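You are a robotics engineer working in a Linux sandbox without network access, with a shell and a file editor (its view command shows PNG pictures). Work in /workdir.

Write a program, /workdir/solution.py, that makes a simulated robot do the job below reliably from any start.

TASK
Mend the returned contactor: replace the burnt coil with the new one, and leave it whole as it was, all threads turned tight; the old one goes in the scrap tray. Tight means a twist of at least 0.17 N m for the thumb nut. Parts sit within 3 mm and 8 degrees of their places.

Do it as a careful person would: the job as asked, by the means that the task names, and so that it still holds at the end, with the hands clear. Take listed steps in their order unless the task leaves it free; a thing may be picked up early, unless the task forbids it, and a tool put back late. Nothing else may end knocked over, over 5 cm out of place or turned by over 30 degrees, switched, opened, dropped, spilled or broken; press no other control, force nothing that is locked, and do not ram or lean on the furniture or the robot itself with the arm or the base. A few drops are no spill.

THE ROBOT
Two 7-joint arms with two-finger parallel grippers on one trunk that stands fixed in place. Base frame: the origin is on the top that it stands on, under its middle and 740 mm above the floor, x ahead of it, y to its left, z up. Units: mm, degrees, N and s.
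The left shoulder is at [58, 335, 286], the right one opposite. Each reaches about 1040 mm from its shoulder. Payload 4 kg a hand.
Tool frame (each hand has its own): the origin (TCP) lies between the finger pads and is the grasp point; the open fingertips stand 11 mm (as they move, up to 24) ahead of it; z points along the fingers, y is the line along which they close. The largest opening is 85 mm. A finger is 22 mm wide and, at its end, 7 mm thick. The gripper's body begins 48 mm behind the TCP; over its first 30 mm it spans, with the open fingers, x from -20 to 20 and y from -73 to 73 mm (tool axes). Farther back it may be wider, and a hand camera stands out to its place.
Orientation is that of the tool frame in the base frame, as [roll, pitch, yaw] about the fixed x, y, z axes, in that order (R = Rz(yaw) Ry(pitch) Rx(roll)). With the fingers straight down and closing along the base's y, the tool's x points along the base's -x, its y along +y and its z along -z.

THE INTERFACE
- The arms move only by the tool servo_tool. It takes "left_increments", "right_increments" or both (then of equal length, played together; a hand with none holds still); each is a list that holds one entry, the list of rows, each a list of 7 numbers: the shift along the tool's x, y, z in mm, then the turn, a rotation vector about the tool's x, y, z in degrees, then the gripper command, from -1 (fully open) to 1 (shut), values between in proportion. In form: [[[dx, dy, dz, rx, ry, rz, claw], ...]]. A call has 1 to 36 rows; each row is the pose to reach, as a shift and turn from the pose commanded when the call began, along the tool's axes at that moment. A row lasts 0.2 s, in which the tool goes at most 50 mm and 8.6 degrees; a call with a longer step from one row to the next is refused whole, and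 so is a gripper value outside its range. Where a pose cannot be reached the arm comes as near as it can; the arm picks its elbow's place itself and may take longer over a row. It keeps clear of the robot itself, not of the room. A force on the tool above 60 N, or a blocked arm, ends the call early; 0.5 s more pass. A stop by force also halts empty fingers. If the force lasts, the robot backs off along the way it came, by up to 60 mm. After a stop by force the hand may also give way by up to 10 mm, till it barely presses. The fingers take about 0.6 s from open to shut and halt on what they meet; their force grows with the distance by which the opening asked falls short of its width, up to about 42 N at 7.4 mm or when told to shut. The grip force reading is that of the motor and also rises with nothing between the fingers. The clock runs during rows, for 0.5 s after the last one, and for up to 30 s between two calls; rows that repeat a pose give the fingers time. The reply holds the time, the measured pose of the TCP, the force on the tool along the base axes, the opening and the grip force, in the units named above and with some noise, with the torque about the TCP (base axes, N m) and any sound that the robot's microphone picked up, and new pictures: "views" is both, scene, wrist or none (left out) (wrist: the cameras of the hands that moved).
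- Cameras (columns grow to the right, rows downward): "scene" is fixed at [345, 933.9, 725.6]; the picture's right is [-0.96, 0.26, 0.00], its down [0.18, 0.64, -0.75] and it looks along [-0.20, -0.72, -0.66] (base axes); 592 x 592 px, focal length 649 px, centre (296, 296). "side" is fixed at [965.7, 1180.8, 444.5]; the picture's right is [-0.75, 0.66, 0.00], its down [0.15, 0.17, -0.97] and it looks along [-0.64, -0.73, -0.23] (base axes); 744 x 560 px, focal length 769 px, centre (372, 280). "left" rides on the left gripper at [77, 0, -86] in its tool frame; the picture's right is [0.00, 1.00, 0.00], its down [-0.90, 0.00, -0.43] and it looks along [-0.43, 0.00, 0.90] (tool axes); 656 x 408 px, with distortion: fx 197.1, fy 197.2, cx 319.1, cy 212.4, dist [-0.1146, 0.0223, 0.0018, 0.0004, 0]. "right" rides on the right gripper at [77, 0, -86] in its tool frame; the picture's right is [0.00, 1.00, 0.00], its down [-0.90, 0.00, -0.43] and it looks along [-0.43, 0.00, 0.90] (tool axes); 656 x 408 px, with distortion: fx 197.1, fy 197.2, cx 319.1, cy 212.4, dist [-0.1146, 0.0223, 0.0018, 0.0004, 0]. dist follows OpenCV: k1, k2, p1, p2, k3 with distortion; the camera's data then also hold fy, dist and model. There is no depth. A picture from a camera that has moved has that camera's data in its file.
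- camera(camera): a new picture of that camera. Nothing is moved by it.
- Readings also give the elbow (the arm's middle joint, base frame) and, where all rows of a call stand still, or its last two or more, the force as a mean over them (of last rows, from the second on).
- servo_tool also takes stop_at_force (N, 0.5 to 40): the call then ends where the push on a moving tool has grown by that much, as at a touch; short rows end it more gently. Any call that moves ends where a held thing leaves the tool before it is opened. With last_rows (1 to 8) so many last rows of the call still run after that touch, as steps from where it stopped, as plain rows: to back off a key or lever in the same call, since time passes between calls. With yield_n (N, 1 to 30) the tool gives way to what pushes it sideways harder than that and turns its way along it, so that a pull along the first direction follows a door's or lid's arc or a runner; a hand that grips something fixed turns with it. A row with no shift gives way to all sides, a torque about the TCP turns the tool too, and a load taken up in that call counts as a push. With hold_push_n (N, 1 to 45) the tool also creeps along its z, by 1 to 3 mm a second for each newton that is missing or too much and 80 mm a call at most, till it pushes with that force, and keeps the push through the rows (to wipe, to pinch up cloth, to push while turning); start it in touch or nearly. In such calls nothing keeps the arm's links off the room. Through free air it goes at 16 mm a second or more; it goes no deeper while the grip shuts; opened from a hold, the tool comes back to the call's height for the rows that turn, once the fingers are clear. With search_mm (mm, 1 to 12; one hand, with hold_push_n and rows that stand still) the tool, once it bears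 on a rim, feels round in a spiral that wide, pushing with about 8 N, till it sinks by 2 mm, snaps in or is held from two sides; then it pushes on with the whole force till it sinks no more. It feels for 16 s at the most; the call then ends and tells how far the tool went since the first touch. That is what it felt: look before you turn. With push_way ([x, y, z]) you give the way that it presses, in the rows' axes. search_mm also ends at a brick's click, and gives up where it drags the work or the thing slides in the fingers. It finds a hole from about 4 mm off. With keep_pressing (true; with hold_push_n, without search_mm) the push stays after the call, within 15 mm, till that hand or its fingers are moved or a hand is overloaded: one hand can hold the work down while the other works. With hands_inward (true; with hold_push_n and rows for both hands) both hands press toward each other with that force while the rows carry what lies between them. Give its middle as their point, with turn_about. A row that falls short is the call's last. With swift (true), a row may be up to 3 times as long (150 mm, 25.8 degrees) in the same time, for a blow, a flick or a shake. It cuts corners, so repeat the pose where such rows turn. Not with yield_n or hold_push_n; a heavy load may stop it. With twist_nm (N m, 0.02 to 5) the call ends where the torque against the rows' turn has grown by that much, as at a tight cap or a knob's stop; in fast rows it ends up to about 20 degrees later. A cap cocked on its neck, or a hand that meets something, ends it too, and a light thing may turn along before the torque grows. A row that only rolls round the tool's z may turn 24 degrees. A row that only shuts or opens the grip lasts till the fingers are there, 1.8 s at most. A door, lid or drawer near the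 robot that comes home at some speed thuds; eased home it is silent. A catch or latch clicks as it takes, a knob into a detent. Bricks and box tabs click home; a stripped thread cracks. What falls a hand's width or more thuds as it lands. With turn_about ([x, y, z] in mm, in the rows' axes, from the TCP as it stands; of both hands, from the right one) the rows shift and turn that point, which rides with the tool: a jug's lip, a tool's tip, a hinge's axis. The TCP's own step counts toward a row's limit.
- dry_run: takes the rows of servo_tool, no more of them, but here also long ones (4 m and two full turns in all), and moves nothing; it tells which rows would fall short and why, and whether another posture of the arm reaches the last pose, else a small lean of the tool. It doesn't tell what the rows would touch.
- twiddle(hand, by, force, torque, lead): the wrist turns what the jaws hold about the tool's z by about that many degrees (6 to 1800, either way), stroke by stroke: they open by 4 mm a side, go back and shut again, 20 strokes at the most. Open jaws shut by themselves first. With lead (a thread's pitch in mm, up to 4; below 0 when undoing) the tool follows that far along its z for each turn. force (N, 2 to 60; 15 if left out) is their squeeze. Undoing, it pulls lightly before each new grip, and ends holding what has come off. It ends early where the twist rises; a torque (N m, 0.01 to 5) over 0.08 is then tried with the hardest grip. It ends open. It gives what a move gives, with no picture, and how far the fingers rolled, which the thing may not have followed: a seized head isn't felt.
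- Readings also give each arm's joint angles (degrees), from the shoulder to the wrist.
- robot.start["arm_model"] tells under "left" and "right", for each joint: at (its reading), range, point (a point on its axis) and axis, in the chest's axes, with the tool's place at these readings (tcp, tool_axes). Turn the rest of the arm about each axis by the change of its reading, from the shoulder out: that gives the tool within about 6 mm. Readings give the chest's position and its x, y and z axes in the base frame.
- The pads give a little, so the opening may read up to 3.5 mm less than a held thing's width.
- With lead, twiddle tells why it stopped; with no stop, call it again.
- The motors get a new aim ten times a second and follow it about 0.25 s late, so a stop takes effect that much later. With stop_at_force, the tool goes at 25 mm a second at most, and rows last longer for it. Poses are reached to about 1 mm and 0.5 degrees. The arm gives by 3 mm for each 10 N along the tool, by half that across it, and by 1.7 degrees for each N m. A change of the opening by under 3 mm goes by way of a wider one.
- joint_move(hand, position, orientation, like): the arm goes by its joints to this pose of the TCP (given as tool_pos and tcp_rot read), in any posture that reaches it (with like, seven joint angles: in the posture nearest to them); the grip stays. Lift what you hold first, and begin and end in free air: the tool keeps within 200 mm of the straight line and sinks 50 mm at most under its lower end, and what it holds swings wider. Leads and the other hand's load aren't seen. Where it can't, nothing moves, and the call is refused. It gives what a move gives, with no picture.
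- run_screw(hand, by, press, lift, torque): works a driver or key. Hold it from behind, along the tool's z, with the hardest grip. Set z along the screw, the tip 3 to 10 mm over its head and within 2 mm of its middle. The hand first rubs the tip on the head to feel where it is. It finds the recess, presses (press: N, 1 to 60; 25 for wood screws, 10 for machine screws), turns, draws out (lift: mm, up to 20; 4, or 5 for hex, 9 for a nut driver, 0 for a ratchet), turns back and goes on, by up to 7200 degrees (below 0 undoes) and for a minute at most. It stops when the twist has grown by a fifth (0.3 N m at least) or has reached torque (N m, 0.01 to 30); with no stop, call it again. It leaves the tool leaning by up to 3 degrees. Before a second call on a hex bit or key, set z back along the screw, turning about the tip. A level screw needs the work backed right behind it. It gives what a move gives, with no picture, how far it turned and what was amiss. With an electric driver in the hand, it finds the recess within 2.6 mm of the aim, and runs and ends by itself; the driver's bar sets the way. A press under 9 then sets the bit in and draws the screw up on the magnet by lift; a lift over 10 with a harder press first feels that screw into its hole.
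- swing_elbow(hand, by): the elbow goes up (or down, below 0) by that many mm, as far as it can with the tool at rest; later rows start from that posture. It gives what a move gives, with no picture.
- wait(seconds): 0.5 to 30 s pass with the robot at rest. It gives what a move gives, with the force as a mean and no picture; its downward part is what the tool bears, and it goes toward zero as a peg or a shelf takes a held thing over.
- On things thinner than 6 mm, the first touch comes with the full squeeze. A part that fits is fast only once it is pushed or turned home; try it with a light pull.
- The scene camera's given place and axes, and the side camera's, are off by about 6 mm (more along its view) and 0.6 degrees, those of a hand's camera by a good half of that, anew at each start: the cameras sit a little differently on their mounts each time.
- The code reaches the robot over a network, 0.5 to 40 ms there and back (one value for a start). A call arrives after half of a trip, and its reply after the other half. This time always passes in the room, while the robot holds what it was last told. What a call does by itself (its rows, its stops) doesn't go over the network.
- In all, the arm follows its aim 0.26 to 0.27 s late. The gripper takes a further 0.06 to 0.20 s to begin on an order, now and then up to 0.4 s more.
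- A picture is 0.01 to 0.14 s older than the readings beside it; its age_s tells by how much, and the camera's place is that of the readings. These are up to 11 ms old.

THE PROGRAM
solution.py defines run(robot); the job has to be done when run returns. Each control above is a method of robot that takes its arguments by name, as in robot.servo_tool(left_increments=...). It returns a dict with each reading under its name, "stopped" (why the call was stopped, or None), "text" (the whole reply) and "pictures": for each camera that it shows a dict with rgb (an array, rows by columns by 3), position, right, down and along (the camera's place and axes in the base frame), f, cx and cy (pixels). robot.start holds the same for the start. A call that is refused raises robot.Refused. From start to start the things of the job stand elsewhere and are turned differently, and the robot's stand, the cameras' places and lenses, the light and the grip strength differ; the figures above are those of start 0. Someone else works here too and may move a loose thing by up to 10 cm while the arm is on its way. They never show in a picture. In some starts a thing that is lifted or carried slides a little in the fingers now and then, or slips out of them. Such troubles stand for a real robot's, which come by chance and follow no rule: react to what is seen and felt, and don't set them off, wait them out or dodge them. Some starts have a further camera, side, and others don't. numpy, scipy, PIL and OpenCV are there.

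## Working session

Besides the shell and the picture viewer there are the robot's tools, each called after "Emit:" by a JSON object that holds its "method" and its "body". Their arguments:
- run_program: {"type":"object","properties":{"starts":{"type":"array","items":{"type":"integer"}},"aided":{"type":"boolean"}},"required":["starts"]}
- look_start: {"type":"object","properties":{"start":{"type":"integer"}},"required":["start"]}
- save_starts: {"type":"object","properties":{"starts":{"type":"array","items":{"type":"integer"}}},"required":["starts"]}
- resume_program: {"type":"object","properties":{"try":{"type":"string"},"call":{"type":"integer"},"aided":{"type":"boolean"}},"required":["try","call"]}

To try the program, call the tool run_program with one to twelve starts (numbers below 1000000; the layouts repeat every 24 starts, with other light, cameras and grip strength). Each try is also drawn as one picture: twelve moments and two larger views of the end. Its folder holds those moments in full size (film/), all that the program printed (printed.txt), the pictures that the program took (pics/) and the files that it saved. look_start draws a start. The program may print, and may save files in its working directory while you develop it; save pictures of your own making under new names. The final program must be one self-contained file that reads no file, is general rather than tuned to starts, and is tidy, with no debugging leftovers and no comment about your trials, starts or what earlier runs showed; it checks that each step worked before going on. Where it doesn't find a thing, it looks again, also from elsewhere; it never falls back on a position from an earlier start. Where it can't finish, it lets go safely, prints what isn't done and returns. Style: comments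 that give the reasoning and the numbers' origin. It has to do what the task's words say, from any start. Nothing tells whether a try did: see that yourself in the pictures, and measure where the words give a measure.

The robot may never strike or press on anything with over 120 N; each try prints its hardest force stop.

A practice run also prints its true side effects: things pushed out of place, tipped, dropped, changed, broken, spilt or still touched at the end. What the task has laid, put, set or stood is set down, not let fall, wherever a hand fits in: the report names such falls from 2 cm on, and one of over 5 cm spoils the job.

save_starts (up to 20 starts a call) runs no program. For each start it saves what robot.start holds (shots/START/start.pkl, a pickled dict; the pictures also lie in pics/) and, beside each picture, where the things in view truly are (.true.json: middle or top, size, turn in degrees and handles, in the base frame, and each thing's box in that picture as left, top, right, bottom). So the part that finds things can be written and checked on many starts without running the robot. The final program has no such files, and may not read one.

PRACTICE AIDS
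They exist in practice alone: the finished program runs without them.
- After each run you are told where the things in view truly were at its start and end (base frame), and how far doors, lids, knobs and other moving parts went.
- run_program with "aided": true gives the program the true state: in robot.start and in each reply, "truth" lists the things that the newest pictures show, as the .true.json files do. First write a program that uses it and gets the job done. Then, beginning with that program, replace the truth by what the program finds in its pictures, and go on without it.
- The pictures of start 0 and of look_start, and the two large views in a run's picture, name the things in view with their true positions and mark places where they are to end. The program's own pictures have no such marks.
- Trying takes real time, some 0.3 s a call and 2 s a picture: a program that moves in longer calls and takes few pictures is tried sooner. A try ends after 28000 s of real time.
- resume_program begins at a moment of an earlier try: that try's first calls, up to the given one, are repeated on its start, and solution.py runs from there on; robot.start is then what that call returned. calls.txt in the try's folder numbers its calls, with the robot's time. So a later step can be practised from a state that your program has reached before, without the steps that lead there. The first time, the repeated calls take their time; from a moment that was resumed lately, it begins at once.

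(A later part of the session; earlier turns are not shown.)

```bash
cd /workdir; cat src/d_arm.py
```

```text
# ---------------------------------------------------------------------------
# The arms: reach, clearance and motion.
# ---------------------------------------------------------------------------

UPPER_ARM, FOREARM, HAND = 421.0, 314.0, 309.5    # link lengths, from the arm model
MAX_TILT = 55                                     # beyond this the hand's body meets the bench
APPROACH = 60                                     # the straight run into and out of a grasp
SQUEEZE = 12                                      # asked below a part's width: the full grip force


class Mishap(Exception):
    """A step went wrong in a way that a fresh look and another try may put right."""


class NoWay(Mishap):
    """The arm cannot get to a pose."""


class Stuck(Exception):
    """The job cannot be finished."""


def down(heading):
    """Fingers straight down, with the camera (the tool's x) toward that bearing."""
    return rot(heading * Z) @ np.diag([1.0, -1.0, -1.0])


def backed(tool, distance):
    return tool @ frame(-distance * Z)


def apart(tools, tool, upward=1.0):
    """How far poses are from one another: a degree of turn moves the hand camera by about a millimetre."""
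    shift = (tools[..., :3, 3] - tool[..., :3, 3]) * (1, 1, upward)
    return norm(shift) + angle_between(tools[..., :3, 0], tool[..., :3, 0])


def rod(start, end, radius):
    """A link of the robot as a thing."""
    start, length = np.asarray(start, float), norm(np.subtract(end, start))
    shape = Shape(disc('grey', 0, 0, 2 * radius, (0, length)))
    return Thing('robot', shape, frame(start, swing(Z, unit(end - start))))


# The stand between the arms: foot, clamp and leaning pole, measured in the room's pictures.
STAND = [rod((0, 0, 0), (0, 0, 70), 50), rod((-95, 0, 100), (80, 0, 100), 36), rod((0, 0, 70), (-175, 0, 900), 28)]


@functools.lru_cache
def hand_spheres(opening):
    """Rows of x, y, z and radius that enclose the hand, in the tool frame."""
    inner, tip = opening / 2, fingertip(opening)
    half = [(x, inner + 3.5, tip - z, 3.7) for x in (-7.3, 0, 7.3) for z in (3.7, 11, 20, 30)]
    half += [(x, inner + 10, tip - z, 5.5) for x in (-5, 5) for z in (11, 22, 34)]
    half += [(0, inner + 12, tip - 50, 17), (0, 30 + 0.6 * inner, -55, 19), (0, 45, -78, 21), (0, 16, -68, 21),
             (22, 22, -100, 22), (-22, 22, -100, 22), (65, 25, -152, 25)]
    body = [(83, 0, -100, 25), (60, 0, -115, 18), (-45, 0, -96, 25)] + [(0, 0, -z, 47) for z in range(124, 320, 31)]
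    return np.vstack([half, np.array(half) * (1, -1, 1, 1), body])


def load_spheres(shape):
    """Spheres that fill a held part's bounding box, in its own frame."""
    radius = 6.0
    ticks = [np.linspace(-h, h, int(h / 5) + 2) for h in shape.size / 2 - radius]
    points = shape.centre + np.array(list(itertools.product(*ticks)))
    points = points[shape.distance(points) < 2]
    return np.c_[points, np.full(len(points), radius)]


def gaps(points, radii, things):
    """For each row of spheres, the least distance to any of the things."""
    least = np.full(len(points), 200.0)
    for thing in things:
        local, shape = apply(inv(thing.pose), points), thing.shape
        gap = norm(np.maximum(np.abs(local - shape.centre) - shape.size / 2, 0)) - radii
        close = gap < 25
        gap[close] = shape.distance(local[close]) - np.broadcast_to(radii, gap.shape)[close]
        least = np.minimum(least, gap.min(-1, initial=np.inf))
    return least


def detour(a, b, free):
    """Waypoints between two polar poses, found by growing a random tree from each till they meet."""
    chance, trees = np.random.default_rng(1), ([[a]], [[b]])
    scale = np.array([8, 1, 1, 3, 3, 1])    # about how many mm each coordinate moves the hand
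    for k in range(900):
        tree, other, margin = trees[k % 2], trees[1 - k % 2], max(7, 14 - k / 50)
        target = a + chance.random(6) * (b - a) + chance.normal(size=6) * (15, 130, 0, 10, 10, 60)
        target[2] = chance.uniform(max(80, min(a[2], b[2])), 380)
        branch = min(tree, key=lambda path: norm((path[-1] - target) * scale))
        node = branch[-1] + (target - branch[-1]) * chance.random(6) * (chance.random(6) < 0.6)
        if not free(branch[-1], node, margin):
            continue
        tree.append([*branch, node])
        rest = min(other, key=lambda path: norm((path[-1] - node) * scale))
        if free(node, rest[-1], margin):
            way = [*branch, node, *rest[::-1]][::1 - 2 * (k % 2)]
            for i in range(len(way) - 2, 0, -1):
                if free(way[i - 1], way[i + 1], margin):
                    del way[i]
            return way
    return []


class Arm:
    def __init__(self, cell, name):
        self.cell, self.name, self.camera = cell, name, Camera()
        base, shoulder = self.joint_points()[:2]
        self.shoulder = np.r_[base[:2], shoulder[2]]
        self.column = rod(self.shoulder * (1, 1, 0), self.shoulder + 50 * Z, 48)
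        self.tower = rod(self.shoulder * (1, 1, 0), self.shoulder + 430 * Z, 48)    # with the upper arm over it
        self.aim, self.opening = self.pose, 85.0
        self.barred = []    # tool poses that the arm could not get to
        # Places to wait at, above everything on the bench, and the arm's links there.
        rests = [self.from_polar([turn, distance, 380, 0, 0, 0]) for turn in range(-165, 166, 15) for distance in (270, 380, 490)]
        self.rests = [(rest, self.links(rest)) for rest in rests]
        self.lens = apply(inv(self.pose), cell.robot.start['pictures'][name]['position'])
        self.held = self.hold = None    # the part in the fingers, and its pose in the tool frame

    def reading(self, key):
        return np.array(self.cell.reply[f'{self.name}_{key}'], float)

    @property
    def pose(self):
        return frame(self.reading('tool_pos'),
                     Rotation.from_euler('xyz', self.reading('tcp_rot'), degrees=True).as_matrix())

    def joint_points(self):
        start = self.cell.robot.start
        model, T = start['arm_model'][self.name], frame(start['chest position'], np.transpose(start['chest axes']))
        points = []
        for point, axis, at, now in zip(model['point'], model['axis'], model['at'], self.reading('joint angles')):
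            points.append(apply(T, point))
            T = T @ turned(np.eye(4), unit(axis) * (now - at), np.array(point))
        return points

    def links(self, tool=None):
        """Shoulder, upper arm, forearm, wrist and camera: as they stand now, or would at a tool pose.

        The sizes of the first two are those that the servo keeps the other hand away from."""
        if tool is None:
            (base, shoulder, _, elbow, _, wrist, _), tool = self.joint_points(), self.pose
            axis = unit((shoulder - base) * (1, 1, 0))
        else:
            (elbow,), (wrist,), _, _ = self.posture(tool[None])
            axis = np.sign(self.shoulder[1]) * unit(np.cross(Z, wrist - self.shoulder))
        over = 45 * unit(wrist - elbow)
        palm, camera, behind = apply(tool, [(0, 0, -80), (108, 0, -115), (-70, 0, -115)])
        return [rod(self.shoulder - 54 * axis, self.shoulder + 54 * axis, 47),
                rod(self.shoulder + 40 * axis, elbow + 35 * axis, 47),
                rod(elbow - over, wrist + over, 55), rod(wrist, palm, 50), rod(camera, behind, 45)]

    def fingers(self):
        return Thing('robot', finger_shape(self.reading('grip_width')), self.pose)

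    # -- what the arm can do ------------------------------------------------

    def posture(self, tools):
        """Elbow, wrist, last joint's angle and room to the joint limits, with the elbow kept up."""
        x, z = tools[:, :3, 0], tools[:, :3, 2]
        wrist = tools[:, :3, 3] - HAND * z
        line = wrist - self.shoulder
        span, side = norm(line), unit(np.cross(Z, line))
        lift = np.arccos(np.clip((UPPER_ARM ** 2 + span ** 2 - FOREARM ** 2) / (2 * UPPER_ARM * span), -1, 1))[:, None]
        elbow = self.shoulder + UPPER_ARM * (np.cos(lift) * unit(line) + np.sin(lift) * np.cross(unit(line), side))
        forearm = unit(wrist - elbow)
        hinge, bend = unit(np.cross(forearm, z)), angle_between(forearm, z)
        roll = np.degrees(np.arctan2(np.sum(x * hinge, -1), np.sum(x * np.cross(z, hinge), -1)))
        tilt = angle_between(z, -Z)
        # The elbow's range allows a span of 243 to 735 mm, the wrist bends by 117 degrees at most,
        # and a nearly straight wrist would have to spin to follow a tilt.
        room = np.min([(span - 246) / 3, (728 - span) / 3, 112 - bend, bend - np.minimum(tilt + 2, 15),
                       125 - angle_between(hinge, side), 168 - np.abs(roll), 170 - np.abs(bearing(line)),
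                       (MAX_TILT - tilt) * 5, (norm(line[:, :2]) - 170) / 3], axis=0)
        return elbow, wrist, roll, room

    def spheres(self, tools, opening, load=None):
        local = hand_spheres(opening) if load is None else np.vstack([hand_spheres(opening), load])
        return local[:, :3] @ tools[:, :3, :3].transpose(0, 2, 1) + tools[:, None, :3, 3], local[:, 3]

    def link_spheres(self, tools):
        elbow, wrist, _, _ = self.posture(tools)
        t = np.linspace(0.15, 1, 7)[:, None]
        return np.hstack([a[:, None] + t * (b - a)[:, None] for a, b in ((elbow, wrist), (self.shoulder[None], elbow))]), 50.0

    def lowest(self, tools, opening):
        """How high the hand is over the bench."""
        local = hand_spheres(opening)
        return (tools[:, 2, :3] @ local[:, :3].T - local[:, 3]).min(1) + tools[:, 2, 3]

    def run_out(self, tools, opening, things):
        """The clearance at the start, part way along and at the end of the straight run out of each grasp."""
        way = np.vstack([backed(tools, distance) for distance in (0, APPROACH / 3, APPROACH)])
        return self.clearance(way, opening, things, bench=False).reshape(3, -1)

    def clearance(self, tools, opening, things, load=None, bench=True):
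        """The least gap between the arm at each tool pose and the bench, the stand or the things."""
        fixed = [*STAND, *things, self.other.tower]
        points, radii = self.spheres(tools, opening, load)
        gap = np.minimum(gaps(points, radii, [*fixed, self.column]), gaps(*self.link_spheres(tools), fixed))
        gap = np.minimum(gap, self.from_barred(tools))
        return np.minimum(gap, (points[..., 2] - radii).min(1)) if bench else gap

    def crowding(self, tools):
        """How far camera or wrist reach into the space that the other arm may need for its shoulder."""
        points = np.array([(83, 0, -100), (0, 0, -40), (0, 0, -250)]) @ tools[:, :3, :3].transpose(0, 2, 1)
        distance = norm((points + tools[:, None, :3, 3] - self.other.shoulder)[..., :2])
        return np.maximum(0, (np.array([115, 150, 145]) - distance).max(1))

    def from_barred(self, tools):
        """Below zero near a pose that the arm could not get to. The hand comes from above, so height counts little."""
        gap = np.full(len(tools), 200.0)
        for barred in self.barred:
            gap = np.minimum(gap, apart(tools, barred, upward=0.1) - 12)
        return gap

    @property
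    def other(self):
        return next(arm for arm in self.cell.arms if arm is not self)

    def polar(self, tool):
        """Bearing and distance from the shoulder, height, tilt and roll. Moving evenly in these
        keeps the hand off its own column and the last joint inside its range."""
        line = tool[:3, 3] - self.shoulder * (1, 1, 0)
        R = rot(-bearing(line) * Z) @ tool[:3, :3]
        lean = swing(-Z, R[:, 2])
        roll = bearing(lean.T @ R[:, 0])
        roll += 360 * np.round((self.posture(tool[None])[2][0] - roll) / 360)
        return np.array([bearing(line), norm(line[:2]), line[2], *rotvec(lean)[:2], roll])

    def from_polar(self, polar):
        turn, distance, height, lean_x, lean_y, roll = polar
        return frame(self.shoulder * (1, 1, 0), rot(turn * Z)) @ frame((distance, 0, height),
                                                                     rot((lean_x, lean_y, 0)) @ down(roll))

    def leg(self, a, b, stride, turn, eased=False):
        """Tool poses from polar a to b, at most stride mm and turn degrees apart."""
        d = b - a
        length = norm([np.radians(d[0]) * max(a[1], b[1]), d[1], d[2]])
        angle = abs(d[0] + d[5]) + norm(d[3:5]) + abs(d[0]) * np.radians(max(norm(a[3:5]), norm(b[3:5])))
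        speeds = np.ones(int(max(length / stride, angle / turn)) + 1)
        if eased:
            speeds = np.r_[0.3, 0.7, speeds[1:], 0.7, 0.3]
        return [self.from_polar(a + d * s) for s in np.cumsum(speeds) / speeds.sum()]

    def route(self, goal):
        """Polar waypoints to the goal: straight, else as low over things as will do, else round them."""
        things = [*self.cell.things_but(self.held), *self.other.links(), self.other.fingers()]
        load = None
        if self.held:
            load = load_spheres(self.held.shape)
            load[:, :3] = apply(self.hold, load[:, :3])
        opening = max(self.opening, self.reading('grip_width'))
        ends = np.array([self.aim, goal])
        slack, end_gaps = min(0, self.posture(ends)[3].min()) - 3, self.clearance(ends, opening, things, load)
        barred = min(0, self.from_barred(ends)[0] - 1)
        if self.from_barred(ends)[1] < barred:
            return None

        def free(a, b, margin=14):
            tools = np.array([self.from_polar(a), *self.leg(a, b, 12, 6)])
            _, _, roll, room = self.posture(tools)
            if room.min() < slack or np.abs(np.diff(roll)).max() > 45 or self.from_barred(tools).min() < barred:
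                return False
            # Near either end the way may be as tight as that end is.
            needed = np.minimum(margin, (end_gaps - 2 + apart(tools[:, None], ends) / 30).min(1))
            return (self.clearance(tools, opening, things, load) >= needed).all()

        def raised(polar, height):
            return np.r_[polar[:2], max(polar[2], height), polar[3:]]

        def legs(way):
            return [(p, q) for p, q in zip(way, way[1:]) if np.abs(p - q).max() > 1e-3]

        a, b = self.polar(self.aim), self.polar(goal)
        heights = [h for h in (0, 110, 150, 190, 240, 310, 380) if h == 0 or h > min(a[2], b[2])]
        ways = [[a, b]] * bool(abs(a[2] - b[2]) < 30 or norm(ends[0, :2, 3] - ends[1, :2, 3]) < 30)
        ways += [[a, raised(a, h or b[2]), raised(b, h or a[2]), b] for h in heights]
        for way in ways:
            if all(free(p, q) for p, q in legs(way)):
                return legs(way)
        return legs(detour(a, b, free)) or None

    # -- moving -------------------------------------------------------------

    def send(self, rows, **options):
        """One servo call. Returns why it stopped early, or None."""
        rows = np.array(rows, float)
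        tools = [self.aim @ frame(row[:3], rot(row[3:6])) for row in rows]
        self.aim, self.opening = tools[-1], rows[-1, 6]
        rows[:, 6] = np.clip(1 - 2 * rows[:, 6] / 85, -1, 1)
        reply = self.cell.call('servo_tool', **{f'{self.name}_increments': [rows.tolist()]}, **options)
        short = re.search(r'\d+', ' '.join(str(value) for key, value in reply.items() if 'out of reach' in key))
        if reply['stopped'] or short or 'hold_push_n' in options:
            self.aim = self.pose
        if self.held:
            # Empty fingers close to the opening asked, which is well under the part's width.
            if self.reading('grip_width') < self.opening + SQUEEZE / 3:
                self.held.sure, self.held = False, None
                raise Mishap('a part slipped out of the fingers')
            self.held.pose = self.pose @ self.hold
        if short:
            self.barred.append(tools[min(int(short[0]), len(tools)) - 1])
            self.raise_elbow()
            raise NoWay(f'the {self.name} arm fell short of a pose')
        return reply['stopped']

    def follow(self, tools, **options):
        while tools:
            steps = [inv(self.aim) @ tool for tool in tools[:36]]
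            rows = [[*step[:3, 3], *rotvec(step[:3, :3]), self.opening] for step in steps]
            # Rotation vectors wrap at half a turn, so a call ends before that.
            rows = list(itertools.takewhile(lambda row: norm(row[3:6]) < 150, rows))
            stopped = self.send(rows, **options)
            if stopped:
                return stopped
            tools = tools[len(rows):]
        return None

    def room_to_roll(self, angle):
        """How much of this turn about the tool's z the servo would carry out, less a margin."""
        turns = np.linspace(0, angle + np.copysign(8, angle), 37)
        rows = [[0, 0, 0, 0, 0, turn, 1 - 2 * self.opening / 85] for turn in turns[1:]]
        reply = self.cell.robot.dry_run(**{f'{self.name}_increments': [rows]})
        short = re.search(r'fall short: row (\d+)', reply['text'])
        return turns[int(short[1]) - 1 if short else -1] - np.copysign(8, angle)

    def elbow_drift(self):
        return norm(self.reading('elbow') - self.posture(self.pose[None])[0][0])

    def raise_elbow(self, allowed=20):
        """The servo lets the elbow wander as the hand turns; planning counts on it being up."""
        if self.elbow_drift() > allowed:
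            self.cell.call('swing_elbow', hand=self.name, by=300)
            self.aim = self.pose

    def travel(self, goal, right_of_way=True):
        if apart(self.aim, goal) < 3:
            return
        if right_of_way:
            self.cell.make_way(self, goal)
        self.raise_elbow(allowed=90)
        legs = self.route(goal)
        if legs is None:
            self.barred.append(goal)
            raise NoWay(f'the {self.name} arm has no free way')
        tools = [tool for a, b in legs for tool in self.leg(a, b, 42, 7.8, eased=True)]
        self.other.barred.clear()
        try:
            if self.follow(tools + [goal]):
                raise Mishap(f'the {self.name} arm was stopped on its way')
        except NoWay:
            if apart(self.barred[-1], goal, upward=0.1) < 50:
                self.barred.append(goal)
            raise
        if right_of_way:
            self.cell.make_way(self, goal)

    def try_travel(self, goal, right_of_way=True):
        """For poses that can be done without. Says whether the arm got there."""
        try:
            self.travel(goal, right_of_way)
        except NoWay:
            return False
        return True

    def slide(self, goal, stride, force=None):
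        """Moves straight, stride mm a row. With a force (N), stops at a touch and says so."""
        start, step = self.aim, inv(self.aim) @ goal
        count = int(max(norm(step[:3, 3]) / stride, norm(rotvec(step[:3, :3])) / 5)) + 1
        tools = [start @ part_of(step, s) for s in np.arange(1, count + 1) / count]
        if self.follow(tools, **({'stop_at_force': force} if force else {})):
            return True
        # Each pose is missed by up to 1 mm at random, but a miss that persists is an error of the aim.
        self.aim = self.aim @ part_of(inv(self.aim) @ self.pose, 0.3)
        return False

    def roll(self, angle):
        self.send([[0, 0, 0, 0, 0, turn, self.opening] for turn in np.linspace(0, angle, int(abs(angle) / 20) + 2)[1:]])

    def set_fingers(self, opening):
        self.send([[0, 0, 0, 0, 0, 0, min(opening, 85)]] * 2)
        return float(self.reading('grip_width'))

    def look(self):
        picture = self.cell.robot.camera(camera=self.name)['pictures'][self.name]
        near = [self.fingers(), self.other.fingers(), *self.other.links(), *self.cell.fixtures()]
        if self.held:
            near.append(Thing('held', self.held.shape, self.pose @ self.hold))
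        # The camera's given place and the tool's reading differ by a millimetre. The tool's counts,
        # since what is seen is to be reached with it.
        return View({**picture, 'position': apply(self.pose, self.lens)}, self.camera, near)
```

```bash
cd /workdir; cat src/a_head.py src/b_models.py
```

```text
import contextlib
import copy
import functools
import heapq
import itertools
import re
from collections import namedtuple

import cv2
import numpy as np
from scipy.spatial import ConvexHull
from scipy.spatial.transform import Rotation

# ---------------------------------------------------------------------------
# Geometry. Millimetres and degrees throughout; a pose is a 4x4 matrix.
# ---------------------------------------------------------------------------

X, Y, Z = np.eye(3)


def norm(v):
    return np.linalg.norm(v, axis=-1)


def unit(v):
    v = np.asarray(v, float)
    return v / (norm(v)[..., None] + 1e-12)


def wrap(angle):
    return (angle + 180.0) % 360.0 - 180.0


def angle_between(a, b):
    return np.degrees(np.arccos(np.clip(np.sum(unit(a) * unit(b), axis=-1), -1, 1)))


def bearing(v):
    return np.degrees(np.arctan2(v[..., 1], v[..., 0]))


def rot(vector):
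    return cv2.Rodrigues(np.radians(np.asarray(vector, float)))[0]


def rotvec(R):
    return Rotation.from_matrix(R).as_rotvec(degrees=True)


def swing(a, b):
    """The shortest rotation that takes the direction a to b."""
    axis = np.cross(a, b)
    if norm(axis) < 1e-9:
        axis = np.cross(a, X if abs(a[0]) < 0.9 else Y)
    return rot(unit(axis) * angle_between(a, b))


def frame(place=(0, 0, 0), R=None):
    T = np.eye(4)
    T[:3, 3] = place
    if R is not None:
        T[:3, :3] = R
    return T


def inv(T):
    return frame(-T[:3, :3].T @ T[:3, 3], T[:3, :3].T)


def apply(T, points):
    return np.asarray(points, float) @ T[:3, :3].T + T[:3, 3]


def shifted(T, shift):
    return frame(shift) @ T


def turned(T, vector, about):
    R = rot(vector)
    return frame(about - R @ about, R) @ T


def part_of(T, share):
    return frame(T[:3, 3] * share, rot(rotvec(T[:3, :3]) * share))


def tilt_of(T):
    return angle_between(T[:3, 2], Z)


# ---------------------------------------------------------------------------
# What the things look like: boxes and discs of a few materials.
# ---------------------------------------------------------------------------

# Mean and spread of each material's colour, measured against the bench top:
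# log brightness, red minus green, yellow minus blue (see View.colour).
COLOURS = {
    'bench': ((0.02, 0.00, 0.00), (0.17, 0.015, 0.022)),
    'shade': ((-0.45, 0.00, 0.00), (0.30, 0.020, 0.030)),
    'grey': ((-0.08, 0.00, 0.00), (0.28, 0.015, 0.022)),
    'white': ((0.05, 0.01, 0.00), (0.25, 0.020, 0.028)),
    'metal': ((-0.25, 0.00, 0.00), (0.35, 0.018, 0.025)),
    'print': ((-0.45, 0.00, 0.00), (0.40, 0.030, 0.040)),
    'steel': ((-0.70, -0.02, -0.06), (0.40, 0.022, 0.032)),
    'slate': ((-0.45, -0.03, -0.08), (0.30, 0.018, 0.030)),
    'black': ((-1.35, 0.00, 0.00), (0.40, 0.035, 0.045)),
    'soot': ((-1.40, 0.08, 0.07), (0.35, 0.060, 0.060)),
    'hole': ((-1.10, 0.15, 0.20), (0.50, 0.200, 0.250)),
    'brass': ((-0.20, 0.18, 0.50), (0.40, 0.050, 0.120)),
    'yellow': ((-0.25, 0.12, 0.52), (0.30, 0.050, 0.160)),
    'copper': ((-0.70, 0.45, 0.42), (0.35, 0.150, 0.130)),
    'brown': ((-0.80, 0.27, 0.22), (0.35, 0.090, 0.080)),
    'red': ((-0.70, 0.80, 0.42), (0.42, 0.230, 0.130)),
    'blue': ((-0.50, -0.27, -0.56), (0.22, 0.070, 0.110)),
}
MATERIALS = list(COLOURS)
MEAN, SPREAD = (np.array([COLOURS[m][k] for m in MATERIALS], np.float32) for k in (0, 1))
CORNERS = np.array(list(itertools.product((-1, 1), repeat=3)), float)


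def box(material, x, y, z, mirror=''):
    """Ranges are (from, to), or a full width about zero. Mirrored copies by axis name."""
    lo, hi = np.array([(-r / 2, r / 2) if np.isscalar(r) else r for r in (x, y, z)], float).T
    signs = itertools.product(*[(1, -1) if axis in mirror else (1,) for axis in 'xyz'])
    return [(material, False, (lo + hi) / 2 * s, (hi - lo) / 2) for s in signs]


def disc(material, x, y, diameter, z, mirror=''):
    r = diameter / 2
    return [(material, True, mid, half)
            for _, _, mid, half in box(material, (x - r, x + r), (y - r, y + r), z, mirror)]


class Shape:
    def __init__(self, *groups):
        self.solids = [solid for group in groups for solid in group]
        self.material = np.array([MATERIALS.index(s[0]) for s in self.solids])
        self.round, self.mid, self.half = (np.array([s[k] for s in self.solids]) for k in (1, 2, 3))
        turn = np.radians(np.arange(0, 360, 15))
        rims = np.vstack([np.c_[np.cos(turn), np.sin(turn), np.full(len(turn), z)] for z in (-1, 1)])
        points = np.vstack([mid + half * (rims if is_round else CORNERS)
                            for _, is_round, mid, half in self.solids])
        self.hull = points[ConvexHull(points).vertices]
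        self.centre = (points.min(0) + points.max(0)) / 2
        self.size = np.ptp(points, axis=0)
        self.radius = norm(points - self.centre).max()
        self.balance = np.average(self.mid, axis=0, weights=self.half.prod(1))    # about its centre of mass

    def at(self, place):
        """The solids, moved, to build a larger shape from."""
        return [(m, is_round, mid + place, half) for m, is_round, mid, half in self.solids]

    def cast(self, eye, rays):
        """For each ray: the distance to the surface, the solid, and the axis of the face met."""
        o = (np.asarray(eye).reshape(1, -1, 3) - self.mid[:, None]).astype(np.float32)
        d = np.where(np.abs(rays) < 1e-7, 1e-7, rays).astype(np.float32)
        half = self.half.astype(np.float32)
        near, far = [], []
        for k in range(3):
            middle, width = -o[..., k] / d[:, k], half[:, k, None] / np.abs(d[:, k])
            near.append(middle - width)
            far.append(middle + width)
        for i in np.flatnonzero(self.round):
            a = d[:, 0] ** 2 + d[:, 1] ** 2
            middle = -(o[i, :, 0] * d[:, 0] + o[i, :, 1] * d[:, 1]) / a
            miss = (o[i, :, 0] * d[:, 1] - o[i, :, 1] * d[:, 0]) ** 2 / a
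            chord = (half[i, 0] ** 2 - miss) / a
            width = np.sign(chord) * np.sqrt(np.abs(chord))
            near[0][i] = near[1][i] = middle - width
            far[0][i] = far[1][i] = middle + width
        enter = np.maximum(np.maximum(near[0], near[1]), near[2])
        leave = np.minimum(np.minimum(far[0], far[1]), far[2])
        enter[(enter > leave) | (enter < 0)] = np.inf
        solid, ray = enter.argmin(0), np.arange(len(d))
        return enter[solid, ray], solid, np.argmax([n[solid, ray] for n in near], axis=0)

    def outline(self, eye, spacing):
        """Points on all edges, with their directions and solids. Some will be hidden."""
        parts = []

        def line(i, mid, half):
            n = int(2 * norm(half) / spacing + 0.3)
            t = (2 * np.arange(n) + 1)[:, None] / max(n, 1) - 1
            parts.append(np.c_[mid + 0.9 * t * half, np.tile(unit(half), (n, 1)), np.full(n, i)])

        for i, (_, is_round, mid, half) in enumerate(self.solids):
            facing = np.where(eye > mid, 1.0, -1.0)
            # A printed patch has no thickness to speak of: only its near face counts.
            ends = [(facing[k],) if half[k] < 0.3 else (-1, 1) for k in range(3)]
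            if is_round:
                turn = np.linspace(0, 2 * np.pi, max(6, int(2 * np.pi * half[0] / spacing)), endpoint=False)
                out = np.c_[np.cos(turn), np.sin(turn), 0 * turn]
                for end in ends[2]:
                    parts.append(np.c_[mid + (out + end * Z) * half, np.cross(Z, out), np.full(len(out), i)])
                toward = (eye - mid) * (1, 1, 0)
                aside = np.degrees(np.arccos(min(1.0, half[0] / (norm(toward) + 1e-9))))
                for side in (-1, 1):
                    line(i, mid + half[0] * rot(side * aside * Z) @ unit(toward), half * Z)
            else:
                for k in range(3):
                    for corner in itertools.product(*[(0,) if j == k else ends[j] for j in range(3)]):
                        line(i, mid + half * corner, half * np.eye(3)[k])
        table = np.vstack(parts)
        return table[:, :3], table[:, 3:6], table[:, 6].astype(int)

    def distance(self, points):
        """From points in the shape's frame to its surface; below zero inside."""
        d = np.abs(points[..., None, :] - self.mid)
        gap = d - self.half
        gap[..., self.round, 0] = norm(d[..., self.round, :2]) - self.half[self.round, 0]
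        gap[..., self.round, 1] = -np.inf
        return (norm(np.maximum(gap, 0)) + np.minimum(gap.max(-1), 0)).min(-1)


def coil(flange, winding, terminal, *label):
    return Shape(box(flange, 36, 42, (0, 3)), box(winding, 34, 40, (3, 28)), box(flange, 36, 42, (28, 31)),
                 box('hole', 15.2, 15.2, (-0.05, 31.05)), box(terminal, 27, (-24, -20), (20, 30)), *label)


# Measured in close pictures. Each part's origin is the middle of its underside, x runs along
# the contactor, and -y is its front, where the jig's label asks for the coil's terminals.
JIG = Shape(box('slate', 160, 110, (0, 10)), box('yellow', 84, (-53, -42), (10, 10.4)),
            box('metal', 88, (29, 37.5), (10, 17), 'y'), box('metal', (44.7, 53.5), 56, (10, 17), 'x'))
HOUSING = Shape(box('black', 88, 56, (10, 15)), box('black', (27, 44), 56, (15, 56), 'x'),
                box('black', (27, 40.4), 49, (56, 63), 'x'), disc('metal', 34, 0, 6, (63, 114), 'x'),
                box('yellow', 42, (-27.5, -23), (15, 20)), box('steel', 51.4, 14, (15, 25)),
                box('steel', 13, 14, (25, 45)), box('steel', (19.5, 25.7), 14, (25, 45), 'x'))
NEW_COIL = coil('white', 'copper', 'yellow', box('grey', 27, (-20.2, -20), (5, 20)))
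BURNT_COIL = coil('brown', 'soot', 'brown')
ARMATURE = Shape(box('steel', 51.4, 14, (19.5, 27)), box('steel', (19.5, 25.7), 14, (0, 19.5), 'x'),
                 box('steel', 13, 14, (0, 19.5)), disc('print', 0, 0, 24, (6.5, 19.5)),
                 box('red', 17, 45.6, (27, 32)), box('red', 10.2, 39.6, (32, 42.2)))
HEAD = Shape(box('grey', 88, 56, (38, 46)), box('grey', 88, (25, 28), (0, 38), 'y'),
             box('grey', (41, 44), 50, (0, 38), 'x'), box('shade', 82, 50, (1, 38)),
             box('red', 10, 18, (46, 46.2)), disc('hole', 34, 0, 7.5, (46, 46.05), 'x'),
             box('brass', (15, 29), (27.9, 28.05), (20.5, 34), 'xy'), box('brass', 14, (27.9, 28.05), (20.5, 34), 'y'),
             box('hole', (17.7, 26.3), (28, 28.1), (22, 30), 'xy'), box('hole', 8.6, (28, 28.1), (22, 30), 'y'),
             box('print', 46, (27.9, 28.05), (3, 15), 'y'))
NUT = Shape(disc('brass', 0, 0, 14, (0, 6)), disc('brass', 0, 0, 24.7, (6, 17)),
            disc('hole', 0, 0, 6.4, (-0.05, 17.05)))
TRAY = Shape(box('red', 150, 120, (0, 4)), box('red', 150, (56, 60), (4, 30), 'y'),
             box('red', (71, 75), 112, (4, 30), 'x'))
BOARD = Shape(box('blue', 120, 130, (0, 8)))
# The leaflet leans back on a stand. Its frame lies in the sheet; the patches are its drawings.
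LEAFLET = Shape(box('white', 420, (0, 297), (-3, 0)), box('grey', (56, 189), (24, 108), (0, 0.1)),
                disc('brass', 73, 66, 37, (0, 0.2)), disc('brass', 171, 66, 37, (0, 0.2)),
                box('red', (114.5, 129.5), (52, 80), (0, 0.2)), box('black', (-72, 17), (20, 62), (0, 0.1)),
                disc('brass', -54, 119, 21, (0, 0.2)), disc('brass', -6, 101, 21, (0, 0.2)),
                disc('brass', -120, 127, 23, (0, 0.2)), box('black', (-194, -120), (155, 195), (0, 0.1)))
LEAFLET_PANEL = Shape(LEAFLET.solids[1:5])
LEAFLET_LEAN = rot(62 * X)
LEAFLET_STAND = Shape(box('grey', 420, (70, 200), (0, 125)), box('grey', 420, (135, 200), (125, 250)))
# The pads of the open gripper in the tool frame, as a calibrated hand camera shows them.
PADS = Shape(box('print', (-11.8, 12), (43.5, 49.1), (-26.5, 11.6), 'y'))


def fingertip(opening):
    """How far the fingertips stand ahead of the TCP: they swing on links 57 mm long."""
    return min(24.0, np.sqrt(57.15 ** 2 - (opening / 2 - 5.1) ** 2) - 32.2)


def finger_shape(opening):
    """The gripper as its own camera sees it, a little too large, to tell what it hides."""
    inner, tip = opening / 2, fingertip(opening)
    return Shape(box('black', 25, (inner - 1, inner + 9), (tip - 45, tip + 1.5), 'y'),
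                 box('black', 24, (inner + 9, inner + 18), (tip - 45, tip - 4), 'y'),
                 box('black', 42, (0.6 * inner - 2, inner + 40), (-70, tip - 38), 'y'),
                 box('black', 50, 170, (-110, -46)))


class Thing:
    def __init__(self, name, shape, pose=None):
        self.name, self.shape, self.pose = name, shape, pose

    @property
    def centre(self):
        return apply(self.pose, self.shape.centre)
```

```bash
cd /workdir; cat src/c_vision.py
```

```text
# ---------------------------------------------------------------------------
# Seeing: the models are laid over the pictures and moved till they match.
# ---------------------------------------------------------------------------

def sample(image, uv):
    flat = np.asarray(uv, np.float32).reshape(-1, 2)
    table = np.resize(flat, (len(flat) // 512 + 1, 512, 2))    # remap takes no very long rows
    values = cv2.remap(image, table, None, cv2.INTER_LINEAR, borderMode=cv2.BORDER_REPLICATE)
    return values.reshape(-1, 3)[:len(flat)].reshape(*uv.shape[:-1], 3)


def colour_of(tone):
    """Brightness and two hues of pixels, such that shading changes only the first."""
    r, g, b = np.moveaxis(tone, -1, 0)
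    light = (r + g + b) / 3
    return np.stack([np.log(light + 0.08), (r - g) / (light + 0.15), ((r + g) / 2 - b) / (light + 0.15)], -1)


def likelihood(colour, material):
    """Log density of a colour on a material, with long tails for glints and blurred edges."""
    off = np.sum(((colour - MEAN[material]) / SPREAD[material]) ** 2, axis=-1)
    return -4.5 * np.log1p(off / 6) - np.log(SPREAD[material]).sum(-1)


def evidence(colour, material, behind):
    """How much better a colour fits the material than whatever would be seen without it."""
    ground = np.maximum(likelihood(colour, MATERIALS.index('bench')), likelihood(colour, MATERIALS.index('shade')) - 1)
    ground = np.maximum(ground - np.where(behind == 0, 0, 2), likelihood(colour, behind))
    gain = likelihood(colour, material) - np.maximum(ground, 0)
    # A pale part on the pale bench tells nothing either way, so a small loss counts as none.
    return np.clip(gain - np.clip(gain, -1.5, 0), -3, 3) / 3


class Camera:
    """The correction to a camera's given place, in its own axes, and how well that is known."""

    def __init__(self):
        self.mount = np.eye(4)
        self.stiffness = np.diag(1 / np.square((3, 3, 6, 0.35, 0.35, 0.35)))    # the stated errors


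class View:
    def __init__(self, picture, camera, near=()):
        self.camera, self.near = camera, list(near)
        u, _, vt = np.linalg.svd(np.column_stack([picture['right'], picture['down'], picture['along']]))
        self.given = frame(picture['position'], u @ vt)
        self.focal = np.array([picture['f'], picture.get('fy', picture['f'])])
        self.middle = np.array([picture['cx'], picture['cy']]) - 0.5
        self.dist = np.array(picture.get('dist', np.zeros(5)), float)
        rgb = np.asarray(picture['rgb'], np.float32)
        # Most of the brighter half of a picture is bench: that sets white balance and exposure.
        pixels = rgb[::6, ::6].reshape(-1, 3)
        light = pixels.min(1)
        self.tone = rgb / np.maximum(np.median(pixels[light >= np.median(light)], axis=0), 1)

    @property
    def pose(self):
        return self.given @ self.camera.mount

    @property
    def eye(self):
        return self.pose[:3, 3]

    def project(self, points):
        """Pixel coordinates, and whether they lie in the picture."""
        local = apply(inv(self.pose), points)
        x, y = np.moveaxis(local[..., :2] / np.maximum(local[..., 2:], 1), -1, 0)
        k1, k2, p1, p2, k3 = self.dist
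        r2 = np.minimum(x * x + y * y, 9)
        radial = 1 + r2 * (k1 + r2 * (k2 + r2 * k3))
        uv = self.middle + self.focal * np.stack([x * radial + 2 * p1 * x * y + p2 * (r2 + 2 * x * x),
                                                  y * radial + 2 * p2 * x * y + p1 * (r2 + 2 * y * y)], -1)
        inside = (uv > 2).all(-1) & (uv < np.array(self.tone.shape[1::-1]) - 3).all(-1)
        return uv, inside & (local[..., 2] > 20) & (r2 < 4)

    def pixel(self, point):
        """The width of a pixel at that point, in mm."""
        return norm(point - self.eye) / self.focal[0]

    def grid(self, centre, step, count):
        """A square of points around centre, facing the camera, and its two directions."""
        across = swing(Z, unit(centre - self.eye))[:, :2].T
        ticks = np.arange(-count, count + 1) * step
        return centre + np.stack(np.meshgrid(ticks, ticks), -1) @ across, across

    def trace(self, things, points):
        """What is seen toward the points: distance, index of the thing, material, face number.

        The robot's own parts count as things past the end of the list."""
        rays = unit(points.reshape(-1, 3) - self.eye)
        depth = np.full(len(rays), np.inf)
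        owner, material, face = np.full(len(rays), -1), np.zeros(len(rays), int), np.zeros(len(rays))
        for index, thing in enumerate([*things, *self.near]):
            shape, toward = thing.shape, thing.centre - self.eye
            some = np.flatnonzero(rays @ toward > np.sqrt(max(0, toward @ toward - shape.radius ** 2)) - 1)
            if not len(some):
                continue
            eye, local = apply(inv(thing.pose), self.eye), rays[some] @ thing.pose[:3, :3]
            far, solid, axis = shape.cast(eye, local)
            nearer = far < depth[some]
            some, far, solid, axis, local = some[nearer], far[nearer], solid[nearer], axis[nearer], local[nearer]
            level = (eye + local * far[:, None])[np.arange(len(far)), axis]
            level = np.where(shape.round[solid] & (axis < 2), solid, level)
            depth[some], owner[some], material[some] = far, index, shape.material[solid]
            face[some] = 1e5 * (index + 1) + 1e3 * (4 * material[some] + axis) + level
        return [a.reshape(points.shape[:-1]) for a in (depth, owner, material, face)]


def match_edges(view, thing, others, reach):
    """Looks for each visible edge of the model within reach pixels of where it should be.

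    Returns the points, the directions across the edges, the offsets found along these (mm),
    the width of a pixel there, and how clear each edge was (0 to 1)."""
    spacing = max(3 * view.pixel(thing.centre), thing.shape.radius / 16)
    points, along, _ = thing.shape.outline(apply(inv(thing.pose), view.eye), spacing)
    points, along = apply(thing.pose, points), along @ thing.pose[:3, :3].T
    across = np.cross(unit(points - view.eye), along)
    keep = view.project(points)[1] & (norm(across) > 0.3)
    points, along, across = points[keep], along[keep], unit(across[keep])
    pixel = view.pixel(points)
    aside = across * pixel[:, None]
    depth, owner, material, face = view.trace([thing, *others], points + np.multiply.outer([-0.7, 0, 0.7], aside))
    keep = ((depth[1] > norm(points - view.eye) - 0.8) & (np.abs(face[0] - face[2]) > 0.5)
            & (owner == 0).any(0) & (owner <= len(others)).all(0))
    points, along, across, pixel, aside = (a[keep] for a in (points, along, across, pixel, aside))
    material = material[:, keep]

    # The profile across each edge, in half pixels, averaged over three pixels along it.
    offsets = np.arange(-2 * reach - 3, 2 * reach + 4) / 2
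    uv = view.project(points)[0]
    step, slide = view.project(points + aside)[0] - uv, unit(view.project(points + 0.1 * along)[0] - uv)
    line = uv[:, None] + offsets[:, None] * step[:, None]
    profile = np.mean([sample(view.tone, line + s * slide[:, None]) for s in (-1, 0, 1)], axis=0)
    slope = norm(profile[:, 4:] + profile[:, 3:-1] - profile[:, 1:-3] - profile[:, :-4]) / 2
    before, peak, after = slope[:, :-2], slope[:, 1:-1], slope[:, 2:]
    contrast = peak / (profile[:, 3:-3].mean(-1) + 0.2)
    clear = contrast ** 2 / (contrast ** 2 + 0.1 ** 2) * ((peak >= before) & (peak > after))
    colour = colour_of(profile)
    sides = likelihood(colour[:, :-6], material[0][:, None]) + likelihood(colour[:, 6:], material[2][:, None])
    merit = (np.log(clear + 1e-3) + 0.5 * np.log(contrast + 1e-3) + 0.15 * sides
             - (offsets[3:-3] / reach) ** 2)
    best = np.arange(len(points)), merit.argmax(1)
    bend = np.minimum(before[best] - 2 * peak[best] + after[best], -1e-6)
    found = offsets[3:-3][best[1]] + np.clip((before[best] - after[best]) / bend, -1, 1) / 4
    return points, across, found * pixel, pixel, clear[best]


# How far a pose may be off (mm and degrees), by the way a thing is supported.
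LEVEL = (10, 10, 0.01, 0.01, 0.01, 10)
FREE = (6, 6, 6, 8, 8, 8)
PINCHED = (0.3, 0.3, 4, 0.4, 0.4, 0.4)    # between the pads, its weight may make it slide down
FIXED = (0.01,) * 6


def fit(thing, views, others, spread, reaches=(6, 4, 3, 2, 2), calibrate=0.0):
    """Moves the thing till its edges lie on those in the pictures (Gauss-Newton).

    With calibrate, the camera's place on its mount is solved for as well. Its value is the share
    of the knowledge gained that is kept, as errors of the model do not average out."""
    camera = views[0].camera
    stiffness, total = np.zeros((12, 12)), np.zeros(12)
    stiffness[:6, :6] = np.diag(1 / np.square(spread))
    stiffness[6:, 6:] = camera.stiffness if calibrate else 1e9 * np.eye(6)
    for reach in reaches:
        table = []
        for view in views:
            points, across, found, pixel, clear = match_edges(view, thing, others, reach)
            by_thing = np.c_[across, np.radians(np.cross(points - thing.centre, across))]
            by_camera = -np.c_[across, np.radians(np.cross(points - view.eye, across))] @ np.kron(np.eye(2), view.pose[:3, :3])
            table.append(np.c_[np.c_[by_thing, by_camera, found] / pixel[:, None], clear])
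        rows, offsets, weights = np.split(np.vstack(table), [12, 13], axis=1)
        step = np.zeros(12)
        for width in reach * np.array([1, 0.6, 0.4, 0.3, 0.25]):
            weighted = (rows * weights / (1 + ((offsets - rows @ step[:, None]) / width) ** 2)).T
            normal = weighted @ rows + stiffness
            step = np.linalg.solve(normal, weighted @ offsets[:, 0] - stiffness @ total)
        total += step
        thing.pose = shifted(turned(thing.pose, step[3:6], thing.centre), step[:3])
        if calibrate:
            camera.mount = camera.mount @ frame(step[6:9], rot(step[9:]))
    if calibrate:
        camera.stiffness += calibrate * (np.linalg.inv(np.linalg.inv(normal)[6:, 6:]) - camera.stiffness)


def agreement(thing, views, others):
    """The share of the model's edges that the pictures show, and the mean evidence of its colours."""
    edges, colours = [np.zeros(10)], [np.zeros(10)]    # a thing hardly in view is not well seen
    for view in views:
        _, _, found, pixel, clear = match_edges(view, thing, others, 2)
        edges.append(clear * np.exp(-0.5 * (found / pixel / 0.8) ** 2))
        points, _ = view.grid(thing.centre, thing.shape.radius / 18, 20)
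        uv, inside = view.project(points)
        _, owner, material, _ = view.trace([thing, *others], points)
        shown = inside & (owner == 0)
        if shown.any():
            behind = view.trace(others, points[shown])[2]
            colours.append(evidence(colour_of(sample(view.tone, uv[shown])), material[shown], behind))
    return np.concatenate(edges).mean(), np.concatenate(colours).mean()


def grain(image):
    """The direction of the edges in a small picture, as a doubled angle times their clearness."""
    gx, gy = (cv2.Sobel(image, cv2.CV_32F, *d) / 4 for d in ((1, 0), (0, 1)))
    xx, yy, xy = ((a * b).sum(-1) for a, b in ((gx, gx), (gy, gy), (gx, gy)))
    floor = (0.15 * (image.mean(-1) + 0.2)) ** 2
    return cv2.GaussianBlur(np.stack([xx - yy, 2 * xy], -1) / (xx + yy + floor)[..., None], (0, 0), 0.7)


def smoothed(view, centre, step):
    return cv2.GaussianBlur(view.tone, (0, 0), max(0.3, 0.4 * step / view.pixel(centre)))


def template_scores(shape, attitudes, view, others, centre, step, size, margin):
    """Slides a small drawing of the shape in each attitude over the picture around centre."""
    points, across = view.grid(centre, step, size + margin)
    uv, inside = view.project(points)
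    depth, owner, behind, _ = view.trace(others, points)
    shown = inside & (depth > norm(centre - view.eye) - 0.5 * shape.radius) & (owner < len(others))
    tone = sample(smoothed(view, centre, step), uv)
    materials = np.unique(shape.material)
    layers = np.dstack([*(evidence(colour_of(tone), m, behind) for m in materials), grain(tone)]) * shown[..., None]
    side = 2 * size + 1
    patches = np.lib.stride_tricks.sliding_window_view(layers.astype(np.float32), (side, side), (0, 1))
    patches = patches.reshape((2 * margin + 1) ** 2, -1)

    rays = unit(view.grid(centre, step, size)[0].reshape(-1, 3) - view.eye)
    paint = np.random.default_rng(0).random((3 * len(MATERIALS) + 1, 3), np.float32)
    drawings = []
    for R in attitudes:
        far, solid, axis = shape.cast((view.eye - centre) @ R + shape.centre, rays @ R)
        material = np.where(np.isfinite(far), shape.material[solid], -1).reshape(side, side)
        edges = grain(paint[np.where(material < 0, -1, 3 * material + axis.reshape(side, side))])
        # Edges are scaled so that a busy drawing has no advantage over a plain one.
        edges *= 2 * size / (np.sqrt((edges ** 2).sum()) + 1e-6)
        drawings.append(np.concatenate([material == materials[:, None, None], np.moveaxis(edges, -1, 0)]).ravel())
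    return (patches @ np.array(drawings, np.float32).T).reshape(2 * margin + 1, 2 * margin + 1, -1), across


def propose(shape, attitudes, views, others, centre, radius, supports, count):
    """The best few poses of a shape that rests at one of the heights in supports near centre."""
    size = 15
    step = shape.radius / (size - 1)
    ticks = np.arange(-radius, radius + 1, step)
    drops = np.array([-((shape.hull - shape.centre) @ R[2]).min() for R in attitudes])
    places = np.array(list(itertools.product(centre[0] + ticks, centre[1] + ticks, supports)))
    places = places[:, None] + drops[:, None] * Z
    centre = places.mean((0, 1))
    margin = min(22, int(np.abs(places - centre).max() / step) + 2)
    total = np.zeros(places.shape[:2])
    for view in views:
        if view.project(centre)[1]:
            scores, across = template_scores(shape, attitudes, view, others, centre, step, size, margin)
            rays, toward = places - view.eye, centre - view.eye
            on_grid = (rays * (toward @ toward / (rays @ toward))[..., None] - toward) @ across.T
            cell = np.clip(np.rint(on_grid / step).astype(int) + margin, 0, 2 * margin)
            total += scores[cell[..., 1], cell[..., 0], np.arange(len(attitudes))]
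    poses = []
    for a in np.argsort(-total.max(0)):
        R, place = attitudes[a], places[total[:, a].argmax(), a]
        pose = frame(place - R @ shape.centre, R)
        if len(poses) < count and all(norm(rotvec(R.T @ p[:3, :3])) > 25 for p in poses):
            poses.append(pose)
    return poses, total.max() / size ** 2


def seeds(telltales, size, height, views, others, centre, radius):
    """Places where unexplained patches of the telltale colours show, the strongest first."""
    step = max(4.0, size / 6)
    ticks = np.arange(-radius, radius + 1, step)
    points = np.stack([*np.meshgrid(centre[0] + ticks, centre[1] + ticks), np.full((len(ticks),) * 2, height)], -1)
    votes, voters = 0, 1
    for view in views:
        uv, inside = view.project(points)
        _, owner, behind, _ = view.trace(others, points)
        colour = colour_of(sample(view.tone, uv))
        # What belongs to a known thing is no news, and neither is the blur along its rim.
        signs = [weight * evidence(colour, MATERIALS.index(m), 0) * ~grown(behind == MATERIALS.index(m), 2)
                 for m, weight in telltales.items()]
        busy = np.isin(owner, [i for i, t in enumerate(others) if t.shape in (LEAFLET, LEAFLET_STAND)]) | (owner >= len(others))
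        shown = inside & ~grown(busy, 2)
        sign = np.maximum(np.max(signs, axis=0), 0) * shown
        # A patch much larger than the thing is something else.
        patch = cv2.GaussianBlur(sign, (0, 0), 0.35 * size / step) - cv2.GaussianBlur(sign, (0, 0), 1.2 * size / step)
        # Things beyond the bench show at another place in each picture, so no one picture counts for much.
        patch = np.maximum(patch, 0)
        votes, voters = votes + patch / (patch + 0.05), voters + cv2.GaussianBlur(1.0 * shown, (0, 0), 2)
    strength = votes / voters
    window = np.ones((int(2 * size / step) | 1,) * 2)
    peaks = (strength >= cv2.dilate(strength, window)) & (strength > 0.04)
    return points[peaks][np.argsort(-strength[peaks])]


def grown(mask, cells):
    return cv2.dilate(mask.astype(np.uint8), np.ones((2 * cells + 1,) * 2)).astype(bool)
```

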